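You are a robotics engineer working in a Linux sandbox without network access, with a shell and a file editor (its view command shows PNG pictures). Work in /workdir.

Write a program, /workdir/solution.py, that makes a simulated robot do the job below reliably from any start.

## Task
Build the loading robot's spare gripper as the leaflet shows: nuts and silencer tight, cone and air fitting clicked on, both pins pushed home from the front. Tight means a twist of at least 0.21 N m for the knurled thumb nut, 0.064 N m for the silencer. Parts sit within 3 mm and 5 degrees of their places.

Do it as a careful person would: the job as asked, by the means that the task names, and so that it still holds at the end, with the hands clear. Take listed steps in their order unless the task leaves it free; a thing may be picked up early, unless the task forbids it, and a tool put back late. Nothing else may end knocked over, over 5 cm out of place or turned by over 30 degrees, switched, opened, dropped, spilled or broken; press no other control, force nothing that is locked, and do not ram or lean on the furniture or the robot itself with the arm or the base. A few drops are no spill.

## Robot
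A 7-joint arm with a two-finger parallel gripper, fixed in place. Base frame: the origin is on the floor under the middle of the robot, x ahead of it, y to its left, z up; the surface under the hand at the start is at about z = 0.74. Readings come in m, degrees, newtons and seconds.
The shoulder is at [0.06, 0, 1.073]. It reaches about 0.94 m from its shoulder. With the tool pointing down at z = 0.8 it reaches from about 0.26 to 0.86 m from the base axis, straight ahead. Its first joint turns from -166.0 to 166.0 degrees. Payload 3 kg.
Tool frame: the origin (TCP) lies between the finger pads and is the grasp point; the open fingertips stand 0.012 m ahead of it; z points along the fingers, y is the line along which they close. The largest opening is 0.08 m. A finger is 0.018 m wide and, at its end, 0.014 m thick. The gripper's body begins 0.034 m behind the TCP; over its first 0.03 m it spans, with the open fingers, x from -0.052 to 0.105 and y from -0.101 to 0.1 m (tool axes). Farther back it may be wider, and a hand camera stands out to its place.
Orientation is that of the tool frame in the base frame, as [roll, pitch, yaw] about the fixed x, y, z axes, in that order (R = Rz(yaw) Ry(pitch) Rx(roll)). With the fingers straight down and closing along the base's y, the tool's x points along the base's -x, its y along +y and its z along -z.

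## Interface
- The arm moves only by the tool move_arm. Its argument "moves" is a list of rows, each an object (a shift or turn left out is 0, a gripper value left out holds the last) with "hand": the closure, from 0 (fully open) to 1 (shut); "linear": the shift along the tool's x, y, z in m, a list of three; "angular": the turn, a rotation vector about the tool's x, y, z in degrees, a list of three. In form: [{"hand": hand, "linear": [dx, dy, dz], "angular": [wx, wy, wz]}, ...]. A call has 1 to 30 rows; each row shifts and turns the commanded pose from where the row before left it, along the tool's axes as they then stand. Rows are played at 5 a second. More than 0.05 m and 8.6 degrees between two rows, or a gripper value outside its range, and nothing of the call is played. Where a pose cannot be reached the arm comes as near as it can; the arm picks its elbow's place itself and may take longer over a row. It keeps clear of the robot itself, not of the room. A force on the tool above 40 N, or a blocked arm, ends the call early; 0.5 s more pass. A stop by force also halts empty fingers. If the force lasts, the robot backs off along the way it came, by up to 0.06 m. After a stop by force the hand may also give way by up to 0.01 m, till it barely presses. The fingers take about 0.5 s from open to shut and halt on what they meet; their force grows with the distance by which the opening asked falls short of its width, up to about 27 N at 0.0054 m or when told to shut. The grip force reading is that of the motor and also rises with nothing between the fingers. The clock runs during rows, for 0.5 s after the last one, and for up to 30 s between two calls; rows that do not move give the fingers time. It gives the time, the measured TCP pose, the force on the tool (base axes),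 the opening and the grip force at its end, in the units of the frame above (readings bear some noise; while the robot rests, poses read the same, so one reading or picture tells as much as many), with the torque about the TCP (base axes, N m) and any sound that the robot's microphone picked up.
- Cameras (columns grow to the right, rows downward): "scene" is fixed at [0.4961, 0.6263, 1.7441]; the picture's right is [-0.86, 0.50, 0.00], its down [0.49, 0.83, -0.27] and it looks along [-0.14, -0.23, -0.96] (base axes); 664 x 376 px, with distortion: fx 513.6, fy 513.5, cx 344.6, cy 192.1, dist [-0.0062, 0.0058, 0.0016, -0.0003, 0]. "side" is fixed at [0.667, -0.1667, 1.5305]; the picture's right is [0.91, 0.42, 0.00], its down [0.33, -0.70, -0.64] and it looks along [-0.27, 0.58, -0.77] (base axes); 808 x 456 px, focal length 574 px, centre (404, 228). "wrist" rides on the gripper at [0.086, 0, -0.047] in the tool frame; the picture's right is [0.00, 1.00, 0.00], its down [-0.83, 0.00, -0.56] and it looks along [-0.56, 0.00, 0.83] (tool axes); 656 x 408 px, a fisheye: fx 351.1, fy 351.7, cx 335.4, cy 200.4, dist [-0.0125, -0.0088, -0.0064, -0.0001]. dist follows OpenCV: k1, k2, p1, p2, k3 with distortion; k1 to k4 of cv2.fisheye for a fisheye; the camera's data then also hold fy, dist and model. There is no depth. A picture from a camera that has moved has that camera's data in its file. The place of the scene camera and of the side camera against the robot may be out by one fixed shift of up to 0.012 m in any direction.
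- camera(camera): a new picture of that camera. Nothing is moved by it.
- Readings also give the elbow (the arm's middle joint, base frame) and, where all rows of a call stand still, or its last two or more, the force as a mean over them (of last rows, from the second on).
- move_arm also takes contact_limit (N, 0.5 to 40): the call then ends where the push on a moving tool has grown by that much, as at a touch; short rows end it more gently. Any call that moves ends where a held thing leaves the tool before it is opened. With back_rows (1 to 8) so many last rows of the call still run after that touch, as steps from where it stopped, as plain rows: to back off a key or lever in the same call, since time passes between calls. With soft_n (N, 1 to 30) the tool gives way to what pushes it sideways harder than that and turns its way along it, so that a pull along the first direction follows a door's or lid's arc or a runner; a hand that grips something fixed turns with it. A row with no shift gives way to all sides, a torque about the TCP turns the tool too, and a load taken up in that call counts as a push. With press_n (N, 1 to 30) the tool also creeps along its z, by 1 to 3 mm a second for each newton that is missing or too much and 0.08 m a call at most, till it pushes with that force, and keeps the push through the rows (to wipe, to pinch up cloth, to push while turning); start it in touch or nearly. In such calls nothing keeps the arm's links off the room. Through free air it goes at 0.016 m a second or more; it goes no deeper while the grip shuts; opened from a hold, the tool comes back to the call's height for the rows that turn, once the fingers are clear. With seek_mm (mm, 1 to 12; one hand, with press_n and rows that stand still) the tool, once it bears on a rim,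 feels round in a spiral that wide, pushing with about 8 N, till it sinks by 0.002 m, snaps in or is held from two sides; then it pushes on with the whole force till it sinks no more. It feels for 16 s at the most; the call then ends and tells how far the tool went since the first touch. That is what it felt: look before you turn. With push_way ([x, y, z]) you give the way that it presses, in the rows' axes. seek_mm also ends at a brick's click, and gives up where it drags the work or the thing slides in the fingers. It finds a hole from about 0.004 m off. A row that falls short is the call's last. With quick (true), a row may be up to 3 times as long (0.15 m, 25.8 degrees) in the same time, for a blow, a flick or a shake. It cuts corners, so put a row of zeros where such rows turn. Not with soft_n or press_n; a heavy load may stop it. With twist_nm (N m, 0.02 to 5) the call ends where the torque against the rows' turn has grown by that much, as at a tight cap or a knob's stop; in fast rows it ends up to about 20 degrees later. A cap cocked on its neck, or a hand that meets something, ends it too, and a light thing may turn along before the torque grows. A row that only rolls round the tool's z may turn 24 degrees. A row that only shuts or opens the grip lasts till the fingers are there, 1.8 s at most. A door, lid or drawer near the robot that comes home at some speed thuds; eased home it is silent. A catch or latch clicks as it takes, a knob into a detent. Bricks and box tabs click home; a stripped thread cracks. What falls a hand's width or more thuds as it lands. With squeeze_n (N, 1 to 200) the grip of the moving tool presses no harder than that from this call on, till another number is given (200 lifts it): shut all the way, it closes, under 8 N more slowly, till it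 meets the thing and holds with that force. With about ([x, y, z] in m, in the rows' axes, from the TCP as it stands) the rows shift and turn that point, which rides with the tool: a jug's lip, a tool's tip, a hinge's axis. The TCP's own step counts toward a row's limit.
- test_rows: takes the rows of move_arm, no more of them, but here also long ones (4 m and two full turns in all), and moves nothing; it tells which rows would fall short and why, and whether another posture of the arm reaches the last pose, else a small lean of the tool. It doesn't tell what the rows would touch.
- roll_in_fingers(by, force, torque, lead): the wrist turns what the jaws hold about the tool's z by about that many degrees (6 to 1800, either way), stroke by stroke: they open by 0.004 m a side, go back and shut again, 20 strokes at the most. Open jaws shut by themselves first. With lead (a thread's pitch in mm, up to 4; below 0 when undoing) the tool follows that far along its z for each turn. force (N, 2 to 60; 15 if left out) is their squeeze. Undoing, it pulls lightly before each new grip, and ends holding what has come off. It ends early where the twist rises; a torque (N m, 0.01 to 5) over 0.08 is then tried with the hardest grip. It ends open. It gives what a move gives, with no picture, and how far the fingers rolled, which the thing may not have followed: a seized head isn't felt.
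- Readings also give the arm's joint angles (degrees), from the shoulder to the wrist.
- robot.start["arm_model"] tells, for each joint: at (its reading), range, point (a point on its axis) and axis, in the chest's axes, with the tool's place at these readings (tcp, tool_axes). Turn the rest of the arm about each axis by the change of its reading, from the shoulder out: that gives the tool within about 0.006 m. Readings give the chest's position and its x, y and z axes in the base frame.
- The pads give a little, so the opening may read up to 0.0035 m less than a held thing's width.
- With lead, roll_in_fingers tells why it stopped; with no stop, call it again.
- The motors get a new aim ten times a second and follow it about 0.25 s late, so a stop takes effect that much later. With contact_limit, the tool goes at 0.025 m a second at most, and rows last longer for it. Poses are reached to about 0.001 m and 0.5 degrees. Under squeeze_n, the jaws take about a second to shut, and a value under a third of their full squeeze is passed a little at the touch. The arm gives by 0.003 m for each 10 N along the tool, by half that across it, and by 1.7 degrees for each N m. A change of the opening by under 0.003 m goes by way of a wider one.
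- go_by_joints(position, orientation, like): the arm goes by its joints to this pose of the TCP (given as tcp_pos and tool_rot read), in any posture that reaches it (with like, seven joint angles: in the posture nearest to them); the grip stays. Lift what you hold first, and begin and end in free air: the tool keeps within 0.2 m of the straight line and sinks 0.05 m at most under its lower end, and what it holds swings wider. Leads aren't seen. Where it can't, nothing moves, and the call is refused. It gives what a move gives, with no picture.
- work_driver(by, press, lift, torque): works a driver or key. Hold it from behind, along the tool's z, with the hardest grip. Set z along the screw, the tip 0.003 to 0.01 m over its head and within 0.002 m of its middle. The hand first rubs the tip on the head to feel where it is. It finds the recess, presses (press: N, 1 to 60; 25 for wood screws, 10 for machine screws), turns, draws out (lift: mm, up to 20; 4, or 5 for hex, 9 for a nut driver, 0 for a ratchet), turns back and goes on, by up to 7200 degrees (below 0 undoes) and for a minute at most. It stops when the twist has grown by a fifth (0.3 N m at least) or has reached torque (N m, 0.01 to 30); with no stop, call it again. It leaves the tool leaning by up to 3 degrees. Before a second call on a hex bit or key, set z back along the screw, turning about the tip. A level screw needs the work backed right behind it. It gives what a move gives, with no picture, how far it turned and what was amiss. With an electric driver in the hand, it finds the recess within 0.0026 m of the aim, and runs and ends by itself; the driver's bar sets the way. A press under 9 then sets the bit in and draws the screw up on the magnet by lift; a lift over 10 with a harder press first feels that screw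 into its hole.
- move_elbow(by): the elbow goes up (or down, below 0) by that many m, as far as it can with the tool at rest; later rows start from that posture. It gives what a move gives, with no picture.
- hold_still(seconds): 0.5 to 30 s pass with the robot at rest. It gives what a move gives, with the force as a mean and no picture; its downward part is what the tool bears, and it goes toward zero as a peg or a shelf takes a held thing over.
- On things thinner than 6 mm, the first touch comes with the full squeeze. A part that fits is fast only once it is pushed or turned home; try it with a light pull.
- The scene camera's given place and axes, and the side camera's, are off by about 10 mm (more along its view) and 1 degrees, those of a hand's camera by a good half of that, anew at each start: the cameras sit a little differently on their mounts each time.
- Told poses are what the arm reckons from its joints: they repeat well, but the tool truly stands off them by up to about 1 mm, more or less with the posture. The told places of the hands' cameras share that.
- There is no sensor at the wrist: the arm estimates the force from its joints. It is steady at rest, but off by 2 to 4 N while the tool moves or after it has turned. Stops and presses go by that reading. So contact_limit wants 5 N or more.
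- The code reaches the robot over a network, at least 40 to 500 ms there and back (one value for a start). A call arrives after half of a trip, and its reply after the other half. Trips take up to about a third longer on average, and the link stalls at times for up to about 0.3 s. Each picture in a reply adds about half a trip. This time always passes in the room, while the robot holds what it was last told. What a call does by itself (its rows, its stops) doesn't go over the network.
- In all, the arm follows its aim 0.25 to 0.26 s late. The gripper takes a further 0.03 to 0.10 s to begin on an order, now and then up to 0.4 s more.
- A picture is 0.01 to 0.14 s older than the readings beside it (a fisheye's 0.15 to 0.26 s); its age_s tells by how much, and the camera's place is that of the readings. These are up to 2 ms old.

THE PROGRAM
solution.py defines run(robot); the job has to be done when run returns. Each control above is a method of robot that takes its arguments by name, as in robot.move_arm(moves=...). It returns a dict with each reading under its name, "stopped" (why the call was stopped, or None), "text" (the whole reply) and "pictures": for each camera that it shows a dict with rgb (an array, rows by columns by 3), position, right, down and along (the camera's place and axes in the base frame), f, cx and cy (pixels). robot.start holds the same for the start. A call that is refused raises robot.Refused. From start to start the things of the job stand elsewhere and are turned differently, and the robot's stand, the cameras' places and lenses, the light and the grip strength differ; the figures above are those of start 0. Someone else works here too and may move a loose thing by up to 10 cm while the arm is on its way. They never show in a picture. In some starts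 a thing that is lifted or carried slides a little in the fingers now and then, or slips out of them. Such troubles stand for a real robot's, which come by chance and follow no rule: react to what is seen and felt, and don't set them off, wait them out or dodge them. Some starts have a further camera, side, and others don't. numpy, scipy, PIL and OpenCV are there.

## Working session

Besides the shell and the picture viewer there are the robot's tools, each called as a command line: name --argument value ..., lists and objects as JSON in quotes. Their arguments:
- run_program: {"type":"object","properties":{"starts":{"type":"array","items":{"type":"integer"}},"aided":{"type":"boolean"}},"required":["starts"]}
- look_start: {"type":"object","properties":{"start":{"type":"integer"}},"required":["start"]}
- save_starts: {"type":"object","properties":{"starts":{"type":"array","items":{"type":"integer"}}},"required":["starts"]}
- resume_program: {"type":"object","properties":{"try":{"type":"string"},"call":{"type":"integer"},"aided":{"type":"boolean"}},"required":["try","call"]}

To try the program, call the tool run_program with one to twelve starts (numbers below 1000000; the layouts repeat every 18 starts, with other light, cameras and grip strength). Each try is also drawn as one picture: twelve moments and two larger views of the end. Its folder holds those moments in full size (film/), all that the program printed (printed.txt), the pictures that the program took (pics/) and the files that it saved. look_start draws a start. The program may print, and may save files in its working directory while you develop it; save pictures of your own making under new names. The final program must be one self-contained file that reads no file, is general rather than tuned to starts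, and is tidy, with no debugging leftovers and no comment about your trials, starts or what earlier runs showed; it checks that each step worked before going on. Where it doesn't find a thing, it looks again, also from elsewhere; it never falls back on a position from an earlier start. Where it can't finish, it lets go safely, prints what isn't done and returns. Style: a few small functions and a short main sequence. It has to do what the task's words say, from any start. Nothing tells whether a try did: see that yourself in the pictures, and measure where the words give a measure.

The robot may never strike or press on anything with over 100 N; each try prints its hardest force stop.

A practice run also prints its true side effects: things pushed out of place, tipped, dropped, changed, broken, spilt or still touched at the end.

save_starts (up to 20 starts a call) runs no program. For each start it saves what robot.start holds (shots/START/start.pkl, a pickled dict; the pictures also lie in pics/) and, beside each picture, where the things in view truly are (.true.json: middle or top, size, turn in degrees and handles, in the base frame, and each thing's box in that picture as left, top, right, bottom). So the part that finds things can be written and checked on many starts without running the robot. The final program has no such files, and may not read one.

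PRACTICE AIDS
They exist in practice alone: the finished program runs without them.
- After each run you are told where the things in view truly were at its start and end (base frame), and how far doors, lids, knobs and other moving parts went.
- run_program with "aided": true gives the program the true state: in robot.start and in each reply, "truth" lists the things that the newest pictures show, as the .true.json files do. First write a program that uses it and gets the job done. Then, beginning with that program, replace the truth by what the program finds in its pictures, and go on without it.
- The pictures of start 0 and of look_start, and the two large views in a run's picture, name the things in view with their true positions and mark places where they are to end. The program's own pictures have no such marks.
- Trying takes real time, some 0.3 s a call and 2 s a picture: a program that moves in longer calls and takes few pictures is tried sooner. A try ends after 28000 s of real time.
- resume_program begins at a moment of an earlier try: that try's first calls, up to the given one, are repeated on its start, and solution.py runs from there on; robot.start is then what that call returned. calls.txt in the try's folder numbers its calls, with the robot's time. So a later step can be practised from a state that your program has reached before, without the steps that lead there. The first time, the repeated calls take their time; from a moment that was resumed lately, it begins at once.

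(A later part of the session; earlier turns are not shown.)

```bash
cd /workdir; cat dev/tools.py dev/trace.py dev/mk.sh dev/lg.py /tmp/v1.py; cat dev/fake.py | head -120
```

```text
import glob,pickle,sys,time,json,os
sys.path.insert(0,'/workdir/dev')
for _f in sorted(glob.glob('/workdir/src/[a-z]_*.py')): exec(compile(open(_f).read(),_f,'exec'))
from mont import mont
np.set_printoptions(suppress=True,precision=2,linewidth=170)
def raw(run,k): return pickle.load(open(f'/workdir/runs/{run}/v{k:03d}.pkl','rb'))
def view(run,k,mount=np.eye(4),mat=np.array([120.,135,115])):
    d=raw(run,k); return View(d['pic'],d['o']['gripper_width']*1000,mount,mat)
def bgr(v): return v.picture['rgb'][...,::-1].astype('uint8').copy()
def overlay(v,items,scale=2,box=None):
    im=cv2.resize(bgr(v),None,fx=scale,fy=scale,interpolation=cv2.INTER_CUBIC); U=[]
    for s,T in items:
        idx,u,n=v.outline(s,inv(v.pose)@T); o=v.edges_of(s,inv(v.pose)@T)[1]; U.append(u)
        for p,oo in zip(u,o): cv2.circle(im,tuple(int(a) for a in (p+.5)*scale*16-8),12,(0,255,255) if oo else (255,0,255),-1,cv2.LINE_AA,4)
    if box:
        c=(U[0].min(0)+U[0].max(0))/2*scale; c=np.clip(c,box//2,np.array(im.shape[1::-1])-box//2).astype(int)
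        im=im[c[1]-box//2:c[1]+box//2,c[0]-box//2:c[0]+box//2]
    return im
RUNS={s:f'011_start{s}' for s in (2,4,5,6,8,9,10,11,13,14,15,16)}
RUNS.update({s:f'005_start{s}' for s in (0,3,7,12)}); RUNS.update({1:'006_start1',17:'006_start17'})
RUNS=dict(sorted(RUNS.items()))
def cal(s): return pickle.load(open(f'/workdir/runs/{RUNS[s]}/cal2.pkl','rb'))
def survey(s):
    base,mount,n=cal(s); V=[view(RUNS[s],k,mount) for k in range(n-14,n)]; mat=mat_colour(V,base); return base,mount,[View(v.picture,v.opening,mount,mat) for v in V]
KIND = {'seal collar': 'collar', 'cylinder barrel': 'barrel', 'piston': 'piston', 'return spring': 'spring', 'gripper head': 'head', 'rod bush': 'bush',
        'gripper jaw': 'jaw', 'lock pin': 'pin', 'jaw pad': 'pad', 'drive cone': 'cone', 'knurled thumb nut': 'nut', 'air fitting': 'fitting'}
def truth(s):
    L={}
    for f in glob.glob(f'/workdir/shots/{s}/pics/*.true.json'):
        for t in json.load(open(f))['things']: L[(t['name'],tuple(t['centre']))]=t
    return list(L.values())
def true_things(s,base):
    L=[]
    for t in truth(s):
        k=KIND[t['name']]; T=shift(*np.array(t['centre'])*1000)@turn(z=t['yaw'])
        if k=='pin': T=T@turn(x=90)
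        L.append((k,T@shift(*-SHAPES[k].middle),t))
    return L
def states(run): return pickle.load(open(f'/workdir/runs/{run}/states.pkl','rb'))
def picview(run,st,k=None):
    k=k or st['pic']; calls=[int(l.split()[0][1:]) for l in open(f'/workdir/runs/{run}/log.txt') if l.split()[1]=='camera']
    F=sorted(glob.glob(f'/workdir/runs/{run}/pics/*_wrist.png'),key=lambda f:int(os.path.basename(f).split('_')[0])); f=F[len(F)-len(calls)+calls.index(k)][:-4]
    j=json.load(open(f+'.json')); j['rgb']=cv2.imread(f+'.png')[...,::-1].copy()
    return View(j,st['opening'],st['mount'],st['mat'])
def things(L): return [Thing(*t) for t in L]


# ======== dev tracing (not part of the final program)
import pickle as _pk, time as _tm, traceback as _tb
_K = {'seal collar': 'collar', 'cylinder barrel': 'barrel', 'piston': 'piston', 'return spring': 'spring', 'gripper head': 'head', 'rod bush': 'bush',
      'gripper jaw': 'jaw', 'lock pin': 'pin', 'jaw pad': 'pad', 'drive cone': 'cone', 'knurled thumb nut': 'nut', 'air fitting': 'fitting'}
np.set_printoptions(suppress=True, precision=1, linewidth=200)
class _Rec:
    def __init__(s, r):
        s.r = r; s.start = r.start; s.Refused = r.Refused; s.k = RESUME[1] if RESUME else 0; s.last = r.start; s.truth = r.start.get('truth'); s.log = open('log.txt', 'w'); s.tr = open('trace.txt', 'w'); s.pic = 0; s.states = {}
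    def __getattr__(s, name):
        def f(**kw):
            o = getattr(s.r, name)(**kw); s.k += 1
            if 'tcp_pos' in o: s.last = o
            if name == 'camera': s.truth = o.get('truth'); s.pic = s.k
            lines = [l for l in o['text'].split('\n') if not l.startswith(('chest', 'elbow', 'joints allow', 'truth'))]
            s.log.write(f"#{s.k} {name} n={len(kw.get('moves', []))} { {k: v for k, v in kw.items() if k != 'moves'} } " + ' | '.join(lines)[:900] + '\n'); s.log.flush()
            if name != 'camera' and ('leant' in o['text'] or 'passed its limit' in o['text'] or 'blocked' in o['text'] or 'left the tool' in o['text'] or 'heard' in o['text'] or 'seek_mm' in kw or 'short: row' in o['text'] or 'fell short' in o['text'] or 'out of reach' in o['text']):
                _say('    !', [l[:150] for l in lines if not l.startswith(('t:', 'tcp', 'tool', 'wrist', 'grip', 'joint', 'mean', 'stops so', 'hardest'))])
            return o
        return f
def _say(*a): print(f'#{_R.k} {_R.last.get("t", 0):.0f}s', *a, file=_R.tr, flush=True)
def _true(thing):
    L = [t for t in _R.truth or [] if _K.get(t['name']) == thing.kind]
    if not L: return ''
    t = min(L, key=lambda t: norm(np.array(t['centre']) * 1000 - thing.middle))
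    return f"err {(thing.middle - np.array(t['centre']) * 1000) @ _C.base[:3, :3]} tilt {t.get('tilt')}"
def _keep(tag, **kw):
    c = _C
    _R.states[_R.k, tag] = dict(base=c.base, mount=c.arm.mount, mat=c.arm.mat, opening=c.arm.opening, pic=_R.pic, pose=c.arm.pose, load=c.load and (c.load.kind, c.load.held, c.load.width), truth=_R.truth,
        **{n: [(t.kind, t.pose) for t in getattr(c, n)] for n in ('built', 'loose', 'fixtures')}, **kw)
    _pk.dump(_R.states, open('states.pkl', 'wb'))
_seen = []
def _wrap(name, before=None, after=None, owner=None):
    g = getattr(owner, name) if owner else globals()[name]
    def f(*a, **k):
        ctx = before(*a, **k) if before else None
        t0 = _tm.process_time(); r = g(*a, **k)
        if after: after(r, ctx, *a, **k)
        return r
    setattr(owner, name, f) if owner else globals().__setitem__(name, f)
def _setc(c, *a):
    global _C; _C = c
def _loc(t): return f'{t.kind}{carry(inv(_C.base), t.middle).round().astype(int).tolist()}' + ('' if t.pose[2, 2] > .97 else f'z{t.pose[2, 2]:.1f}') + f' {t.score:.2f}'
_wrap('refined', after=lambda r, c, *a, **k: _seen.append(r))
_wrap('__init__', _setc, lambda r, c, cell, arm: _say('base', gap(np.eye(4), cell.base), 'mount', gap(np.eye(4), arm.mount)), Cell)
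_wrap('take_stock', lambda c, *a: len(c.loose), lambda r, n, c, *a: _say('  stock', [_loc(t) for t in c.loose[n:] if n or t.pose[2, 2] < .97 or t.score < .55], 'missing', dict(c.missing())), Cell)
_wrap('build', lambda c, s: (_say(s.kind.upper(), 'cpu', round(_tm.process_time())), _keep('build')))
_wrap('plan_for', None, lambda p, _, c, t, e, d: _say('  plan', _loc(t), p and f'c{p.cost:.1f} lean {lean(p.hand):.0f}/{lean(p.end @ inv(p.held)):.0f} roll {wrist_roll(p.hand):.0f}/{wrist_roll(p.end @ inv(p.held)):.0f} w{p.width} at {inv(p.held)[:3, 3]}'))
_wrap('look_closely', lambda c, t, h: t.pose, lambda r, p, c, t, h: (_say('  look', r, [round(float(s.score), 2) for s in _seen[-2:]], 'moved', gap(p, t.pose), _true(t)), _keep('look', before=(t.kind, p), after=t.pose)))
_wrap('grasp', None, lambda r, _, c, t, p: _say('  grasp w', round(c.arm.opening, 1), 'off', gap(p.hand, c.arm.pose), 'F', c.arm.force, 'g', _R.last['grip_force']))
_wrap('regard', lambda c: (_seen.clear(), c.load.held)[1], lambda r, h, c: (_say('  regard', gap(np.eye(4), c.load.held @ inv(h)), round(float(_seen[0].score), 2), round(float(max(s.score for s in _seen)), 2), _true(Thing(c.load.kind, c.arm.pose @ c.load.held))), _keep('regard', before=h)))
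_wrap('way_left', None, lambda r, _, c, seat: _lefts.append(round(float(r), 1)) if not _lefts or abs(_lefts[-1] - r) > .15 else 0)
_lefts = []
_wrap('push_home', lambda *a: _lefts.clear(), lambda r, _, c, s, seat: _say('  push', r, _lefts, 'at', (inv(seat) @ c.arm.pose @ c.load.held)[:3, 3], 'F', c.arm.force, 'J', np.round(c.arm.joints).astype(int).tolist()))
_wrap('start_thread', None, lambda r, _, c, s, a: _say('  thread caught', round(a), 'left', round(way_left(c, c.base @ s.seat), 1)))
_rolls = []
_wrap('roll', lambda a, *x, **k: wrist_roll(a.pose), lambda r, w, a, *x, **k: k and _rolls.append(f'{w - wrist_roll(a.pose):.0f}{"" if r else "!"}'), Arm)
_wrap('forget', lambda c, t: _say('  FORGET', _loc(t), _true(t)), None, Cell)
_wrap('swing', None, lambda r, _, c, s: _rolls.append(f'[{wrist_roll(r[0]):.0f}/{r[1]}]'))
_wrap('straighten', lambda a, t: list(a.joints), lambda r, j, a, t: abs(j[2]) > 22 and _say('  straighten', np.round(j).astype(int).tolist(), '>', np.round(a.joints).astype(int).tolist()), Arm)
_wrap('fasten', lambda *a: _rolls.clear(), lambda r, _, c, s, seat: _say('  fasten', r, ' '.join(_rolls), 'left', round(way_left(c, seat), 1) if c.load else None, 'F', c.arm.force))
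_wrap('inspect', lambda *a: _seen.clear(), lambda r, _, c, s, a: (_say('  inspect', r if r is None else round(r, 1), [(round(float((inv(c.base @ s.seat) @ t.pose)[2, 3]), 1), round(float(t.score), 2)) for t in _seen[:1] + sorted(_seen[1:], key=lambda t: -t.score)[:2]], _true(Thing(s.kind, c.base @ s.seat))), _keep('inspect', step=STEPS.index(s) if 0 else [i for i, q in enumerate(STEPS) if q is s][0])))
_wrap('set_down', lambda c, p: _say('  set down at', carry(inv(c.base), p[:3, 3])))
_print = print
def print(*a, **k):
    if 'file' not in k: _say('>>', *a)
    _print(*a, **k)
_run = run
def run(robot):
    global _R, STEPS; _R = _Rec(robot)
    if RESUME:
        st = _pk.loads(RESUME[0])
        def init(c, arm):
            _setc(c); c.arm, c.base, arm.mount, arm.mat = arm, st['base'], st['mount'], st['mat']; c.floor = c.base[2, 3] + BENCH; c.load = None; c.lost_at = None; c.asides = itertools.cycle((-100, 50, 100, -50))
            for n in ('built', 'loose', 'fixtures'): setattr(c, n, [Thing(*t) for t in st[n]])
        Cell.__init__ = init; STEPS = STEPS[len(st['built']) - 1:][:RESUME[2]]
    try: _run(_R)
    except Exception: _tb.print_exc(); _say(_tb.format_exc())
#!/bin/bash
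# mk.sh [run call nsteps] : traced dev build
cd /workdir; python3 - "$@" <<'P'
import sys,pickle
a=sys.argv[1:]
if a:
    st=pickle.load(open(f'runs/{a[0]}/states.pkl','rb'))[int(a[1]),'build']; st.pop('truth')
    open('/tmp/resume.py','w').write(f'\nRESUME = ({pickle.dumps(st)!r}, {a[1]}, {a[2]})\n')
else: open('/tmp/resume.py','w').write('\nRESUME = None\n')
P
dev/build.sh /tmp/resume.py dev/trace.py
import sys,re
run,a,b=sys.argv[1],int(sys.argv[2]),int(sys.argv[3])
for l in open(f'runs/{run}/log.txt'):
    k=int(l.split()[0][1:])
    if a<=k<=b:
        g=lambda n:(re.search(n+r': (\[[^\]]*\]|[-\d.]+)',l) or [0,''])[1]
        head=l.split('} ')[0]+'}'
        st=[x for x in l.split(' | ') if 'stop' in x.lower() and 'so far' not in x and 'hardest' not in x or 'heard' in x]
        print(head.replace('move_arm ',''),'t',g(r'\bt'),g('tcp_pos'),g('tool_rot'),'F',g('wrist_force'),'T',g('wrist_torque'),'w',g('gripper_width'),g('grip_force'),[s[-130:] for s in st] or '')
exec(open('/workdir/dev/tools.py').read())
run=sys.argv[1]; S=states(run); ims=[]
for a in sys.argv[2:]:
    k=int(a); key=[q for q in S if q[0]==k]
    st=S[key[0]] if key else S[max(q for q in S if q[0]<=k)]
    v=picview(run,st,k); items=[]
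    if key and key[0][1]=='look': items=[(SHAPES[st['before'][0]],st['after'])]
    if key and key[0][1]=='regard': items=[(SHAPES[st['load'][0]],st['pose']@st['load'][1])]
    im=overlay(v,items,scale=1) if items else bgr(v); cv2.putText(im,a,(10,30),0,1,(255,255,255),2); ims.append(im)
while len(ims)%2: ims.append(ims[0]*0)
cv2.imwrite('/tmp/a.png',np.vstack([np.hstack(ims[i:i+2]) for i in range(0,len(ims),2)]))
"""kinematic stand-in for the robot: catches plain errors; pictures are stale"""
import sys; sys.path.insert(0,'/workdir/dev')
exec(open('/workdir/dev/tools.py').read())
s=int(sys.argv[1]); b,L=pickle.load(open(f'/tmp/found{s}.pkl','rb')); pic=raw(RUNS[s],5)['pic']
class Fake:
    class Refused(Exception): pass
    def __init__(f): f.T=hand_at(carry(b,[0,-100,250]),0); f.w=80; f.start=f.rep(); f.n=0; f.t=0
    def rep(f,**k): return dict(tool_rot=Rotation.from_matrix(f.T[:3,:3]).as_euler('xyz',degrees=True),tcp_pos=f.T[:3,3]/1000,gripper_width=f.w/1000,wrist_force=[0,0,0],grip_force=0,**{'joint angles':[0]*7},text='heard: snap',**k)
    def move_arm(f,moves,**k):
        assert 1<=len(moves)<=30; f.n+=1; f.t+=.9+.2*len(moves)
        for r in moves:
            l,a=np.array(r.get('linear',[0,0,0]))*1000,np.array(r.get('angular',[0,0,0]))
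            assert norm(l)<=50 and (norm(a)<=8.6 or norm(a[:2])+norm(l)==0 and abs(a[2])<=24),(l,a)
            f.T=f.T@nudge(np.r_[l,a]*(0.2 if 'twist_nm' in k else 1)); assert abs(wrist_roll(f.T))<160
            if 'hand' in r: f.w=80*(1-r['hand']) if r['hand']<1 else f.w-9
        return f.rep(stopped='twist' if 'twist_nm' in k else None)
    def test_rows(f,moves): assert len(moves)<=30,len(moves); return dict(text='ok')
    def camera(f,camera):
        C=f.T@CAMERA; return dict(pictures=dict(wrist=dict(pic,position=C[:3,3]/1000,right=C[:3,0],down=C[:3,1],along=C[:3,2])))
def init(c,arm):
    c.arm,c.base=arm,b; c.floor=b[2,3]+BENCH; c.load=None; c.lost_at=None; c.built=[Thing('base',b)]; c.fixtures=[Thing(k,T) for k,T,_ in L[:3]]; c.loose=[Thing(k,T) for k,T,_ in L[3:]]
Cell.__init__=init
View.lacks=lambda *a:False
refined=lambda v,t,*a,**k:Thing(t.kind,t.pose,0.8); closer=lambda v,t,b:t
def start_thread(*a): pass
Cell.check_load=lambda c:None
_sd=set_down
def set_down(c,p):
    print('  set down',c.load.kind,carry(inv(b),p[:3,3]).round(),(inv(b)@p)[:3,2].round(1),'lean',lean(c.arm.pose).round(),'cpu',round(time.process_time())); _sd(c,p)
_pf=plan_for
def plan_for(c,t,e,d):
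    p=_pf(c,t,e,d)
    if p and not stands(t) and t.kind!='pin' or p and p.cost>17: print('  plan',t.kind,f'c{p.cost:.1f} lean {lean(p.hand):.0f}/{lean(p.end @ inv(p.held)):.0f} at {inv(p.held)[:3, 3].round()}')
    return p
_st=stroke
def stroke(*a,**k):
    r=_st(*a,**k)
    if k and os.environ.get("V"): print(r,a[3])
    return r
r=Fake(); run(r); print(s,'calls',r.n,'t',round(r.t),'cpu',round(time.process_time()))
```

```bash
cd /workdir; for s in 121 124 125; do echo == $s; ls runs/015_start$s; cat runs/015_start$s/printed.txt | head -30; done; grep -n -A40 "PAD" runs/015_start124/trace.txt | cut -c1-220 | tail -60
```

```text
== 121
calls.txt
film
film.png
log.txt
pics
printed.txt
solution.py
states.pkl
trace.txt
Trying again: the silencer slipped out of the fingers.
Trying again: the bush slipped out of the fingers.
Trying again: the bush is not to be found.
Trying again: the bush is not to be found.
Trying again: the bush is not to be found.
Trying again: the bush is not to be found.
Trying again: the bush is not to be found.
Trying again: the bush is not to be found.
Trying again: the bush is not to be found.
Trying again: the bush is not to be found.
Trying again: the bush is not to be found.
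Stopped: the bush is not in its place. Not fitted: bush, cone, jaw, jaw, pin, pin, pad, pad.
== 124
calls.txt
film
film.png
log.txt
pics
printed.txt
solution.py
states.pkl
trace.txt
Trying again: the head slipped out of the fingers.
Trying again: the pad slipped out of the fingers.
Trying again: the fingers cannot get at the pad.
Trying again: the fingers cannot get at the pad.
Trying again: the fingers cannot get at the pad.
Trying again: the fingers cannot get at the pad.
Trying again: the fingers cannot get at the pad.
Trying again: the fingers cannot get at the pad.
Trying again: the fingers cannot get at the pad.
Trying again: the fingers cannot get at the pad.
Trying again: the fingers cannot get at the pad.
Stopped: the pad is not in its place. Not fitted: pad.
== 125
calls.txt
film
film.png
log.txt
pics
printed.txt
solution.py
states.pkl
trace.txt
Trying again: the piston slipped out of the fingers.
Trying again: the piston slipped out of the fingers.
Trying again: the fingers cannot get at the piston.
Trying again: the fingers cannot get at the piston.
Trying again: the fingers cannot get at the piston.
Trying again: the fingers cannot get at the piston.
Trying again: the fingers cannot get at the piston.
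Trying again: the fingers cannot get at the piston.
Trying again: the fingers cannot get at the piston.
Trying again: the fingers cannot get at the piston.
Stopped: the piston is not in its place. Not fitted: piston, spring, head, nut, nut, bush, cone, jaw, jaw, pin, pin, pad, pad.
159:#799 1359s PAD cpu 105
160-#801 1365s   look True [0.95, 0.95] moved [ 0.2 -0.2 -0.  -0.   0.   0.3] 
161-#802 1365s   plan pad[109, 145, -15] 0.90 c13.9 lean 10/10 roll 60/49 w40.8 at [ 0. -0. 27.]
162-#808 1377s   grasp w 40.5 off [-0.2 -0.3  0.1  0.1 -0.  -0.1] F [-0.6  0.6  0. ] g 24.2
163-#811 1382s   regard [ 0.4 -0.  -0.6  0.  -0.4 -0. ] 0.87 0.87 
164-#813 1390s   push True [37.6, -0.8] at [ 0.5  0.3 -0.8] F [-1.5 -1.2  4.7] J [-13, 20, 8, 113, 9, 49, -102]
165-#815 1393s   fasten True  left -0.9 F [-2.1 -0.4  4.5]
166-#819 1400s   inspect -0.5 [(-0.5, 0.88), (1.5, 0.72), (5.6, 0.58)] 
167:#819 1400s PAD cpu 109
168-#821 1404s   look True [0.94, 0.94] moved [-0.3 -0.1  0.  -0.   0.   1.2] 
169-#822 1404s   plan pad[32, 135, -15] 0.91 c14.9 lean 10/10 roll -83/54 w40.8 at [-0. -0. 31.]
170-#829 1417s   grasp w 40.5 off [-0.4 -0.  -0.1 -0.1  0.4  0.5] F [1.4 0.7 1.4] g 23.8
171-#831 1421s     ! ['stopped in row 10: the held thing left the tool; the commanded pose is now the measured one']
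172-#832 1422s >> Trying again: the pad slipped out of the fingers.
173-#834 1425s   inspect None [(-0.3, 0.12), (23.3, 0.19), (20.3, 0.15)] 
174-#840 1432s   stock [] missing {}
175-#842 1438s   look True [0.96, 0.96] moved [ 0.3 -0.4  0.  -0.  -0.   0.8] 
176-#842 1438s   plan pad[123, 168, -15] 0.89 None
177-#842 1438s   plan pad[123, 168, -15] 0.89 None
178-#842 1438s   plan pad[123, 168, -15] 0.89 None
179-#842 1438s   plan pad[123, 168, -15] 0.89 None
180-#842 1438s   plan pad[123, 168, -15] 0.89 None
181-#842 1438s   plan pad[123, 168, -15] 0.89 None
182-#842 1438s   plan pad[123, 168, -15] 0.89 None
183-#842 1438s   plan pad[123, 168, -15] 0.89 None
184-#842 1438s   plan pad[123, 168, -15] 0.89 None
185-#842 1438s   plan pad[123, 168, -15] 0.89 None
186-#842 1438s   plan pad[123, 168, -15] 0.89 None
187-#842 1438s   plan pad[123, 168, -15] 0.89 None
188-#842 1438s   plan pad[123, 168, -15] 0.89 None
189-#842 1438s   plan pad[123, 168, -15] 0.89 None
190-#842 1438s   plan pad[123, 168, -15] 0.89 None
191-#842 1438s   plan pad[123, 168, -15] 0.89 None
192-#842 1438s   plan pad[123, 168, -15] 0.89 None
193-#842 1438s   plan pad[123, 168, -15] 0.89 None
194-#842 1438s   plan pad[123, 168, -15] 0.89 None
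195-#842 1438s   plan pad[123, 168, -15] 0.89 None
196-#842 1438s   plan pad[123, 168, -15] 0.89 None
197-#842 1438s   plan pad[123, 168, -15] 0.89 None
198-#842 1438s   plan pad[123, 168, -15] 0.89 None
199-#842 1438s   plan pad[123, 168, -15] 0.89 None
200-#842 1438s   plan pad[123, 168, -15] 0.89 None
201-#842 1438s >> Trying again: the fingers cannot get at the pad.
202-#844 1471s   inspect None [(0.9, 0.07), (9.4, 0.1), (15.1, 0.09)] 
203-#846 1476s   look True [0.96, 0.96] moved [ 0.2  0.7 -0.  -0.  -0.  -0.1] 
204-#846 1476s   plan pad[122, 168, -15] 0.89 None
205-#846 1476s   plan pad[122, 168, -15] 0.89 None
206-#846 1476s   plan pad[122, 168, -15] 0.89 None
207-#846 1476s   plan pad[122, 168, -15] 0.89 None
```

```bash
cd /workdir; export OMP_NUM_THREADS=1; python3 /tmp/v1.py 015_start124 836 838 840 842; python3 dev/lg.py 015_start124 826 843 | cut -c1-230; sed -n 1,4p runs/015_start124/trace.txt | cut -c1-200; grep -n "test_rows" runs/015_start124/log.txt | tail -2 | cut -c1-500
```

```text
#826 n=8 {'contact_limit': 8} t 1413.2 [0.8004, -0.102, 0.7714] [-179.9, -9.9, 134.3] F [0.4, 1.0, 1.5] T [-0.08, 0.03, 0.15] w 0.0496 0.1 
#827 n=2 {} t 1414.4 [0.7999, -0.1022, 0.7719] [179.9, -10.4, 133.8] F [1.0, 1.1, 1.1] T [-0.03, 0.02, 0.06] w 0.0496 0.1 
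#828 n=1 {'squeeze_n': 200} t 1415.5 [0.7999, -0.1024, 0.7716] [-180.0, -10.4, 133.8] F [1.3, 0.7, 1.2] T [-0.04, 0.15, 0.06] w 0.0405 24.2 
#829 n=2 {} t 1416.9 [0.7999, -0.1025, 0.7717] [-180.0, -10.4, 133.8] F [1.5, 0.8, 1.4] T [-0.12, 0.17, 0.04] w 0.0405 23.8 
#830 n=3 {} t 1418.2 [0.8, -0.1024, 0.7918] [-180.0, -10.4, 133.8] F [1.1, 0.3, 0.9] T [-0.1, 0.16, -0.13] w 0.0405 23.7 
#831 n=23 {} t 1420.7 [0.7636, -0.1022, 0.8899] [179.8, -10.0, 170.6] F [1.3, 1.1, 0.8] T [-0.31, 0.22, 0.11] w 0.0 19.1 ['stopped in row 10: the held thing left the tool; the commanded pose is now the measured one\n']
#832 n=1 {'squeeze_n': 200} t 1421.8 [0.7634, -0.1023, 0.8898] [179.8, -10.0, 170.6] F [1.2, 1.1, 0.5] T [-0.2, 0.24, 0.14] w 0.0099 0.1 
#833 n=10 {} t 1424.6 [0.6479, -0.1014, 0.9992] [-179.9, 20.1, -179.9] F [1.2, -0.2, -0.2] T [-0.01, 0.29, 0.2] w 0.0099 0.0 
#834 camera n=0 {'camera': 'wrist'} t    F  T  w   
#835 n=8 {} t 1427.4 [0.6943, -0.012, 0.9832] [-179.9, -12.2, 178.8] F [1.4, 1.4, -0.3] T [-0.28, 0.21, 0.07] w 0.0099 0.1 
#836 camera n=0 {'camera': 'wrist'} t    F  T  w   
#837 n=7 {} t 1430.0 [0.6833, -0.1108, 0.9837] [-180.0, -12.1, 169.8] F [-0.4, 1.1, 0.2] T [-0.31, 0.07, 0.19] w 0.0099 0.0 
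#838 camera n=0 {'camera': 'wrist'} t    F  T  w   
#839 n=6 {} t 1432.3 [0.6674, -0.1836, 0.9832] [179.8, -11.9, 163.4] F [-0.6, 0.9, 0.4] T [-0.27, 0.04, 0.1] w 0.0099 0.0 
#840 camera n=0 {'camera': 'wrist'} t    F  T  w   
#841 n=11 {} t 1437.6 [0.8021, -0.1851, 0.8353] [-179.8, -0.3, 165.8] F [0.8, -0.3, 0.1] T [-0.05, 0.27, 0.01] w 0.0099 0.0 
#842 camera n=0 {'camera': 'wrist'} t    F  T  w   
#843 n=12 {} t 1471.1 [0.649, -0.1081, 0.9985] [180.0, 20.3, -155.2] F [0.2, 1.8, -1.2] T [-0.2, 0.39, 0.07] w 0.0099 0.0 
#30 44s   stock ['pin[250, -124, -16]z-0.0 0.87', 'silencer[330, 20, -23]z-0.1 0.84', 'pin[190, -124, -17]z0.0 0.83'] missing {}
#30 44s base [665.2 -70.  772.7  -0.    0.  -90. ] mount [ -1.   -6.2 -13.5  -0.   -0.1   0.3]
#30 44s FITTING cpu 44
#32 79s   straighten [11, 26, 24, 98, -9, 81, 6] > [-28, -12, -1, 130, 0, 62, -33]
802:#802 test_rows n=5 {} every row is in reach
822:#822 test_rows n=8 {} every row is in reach
```

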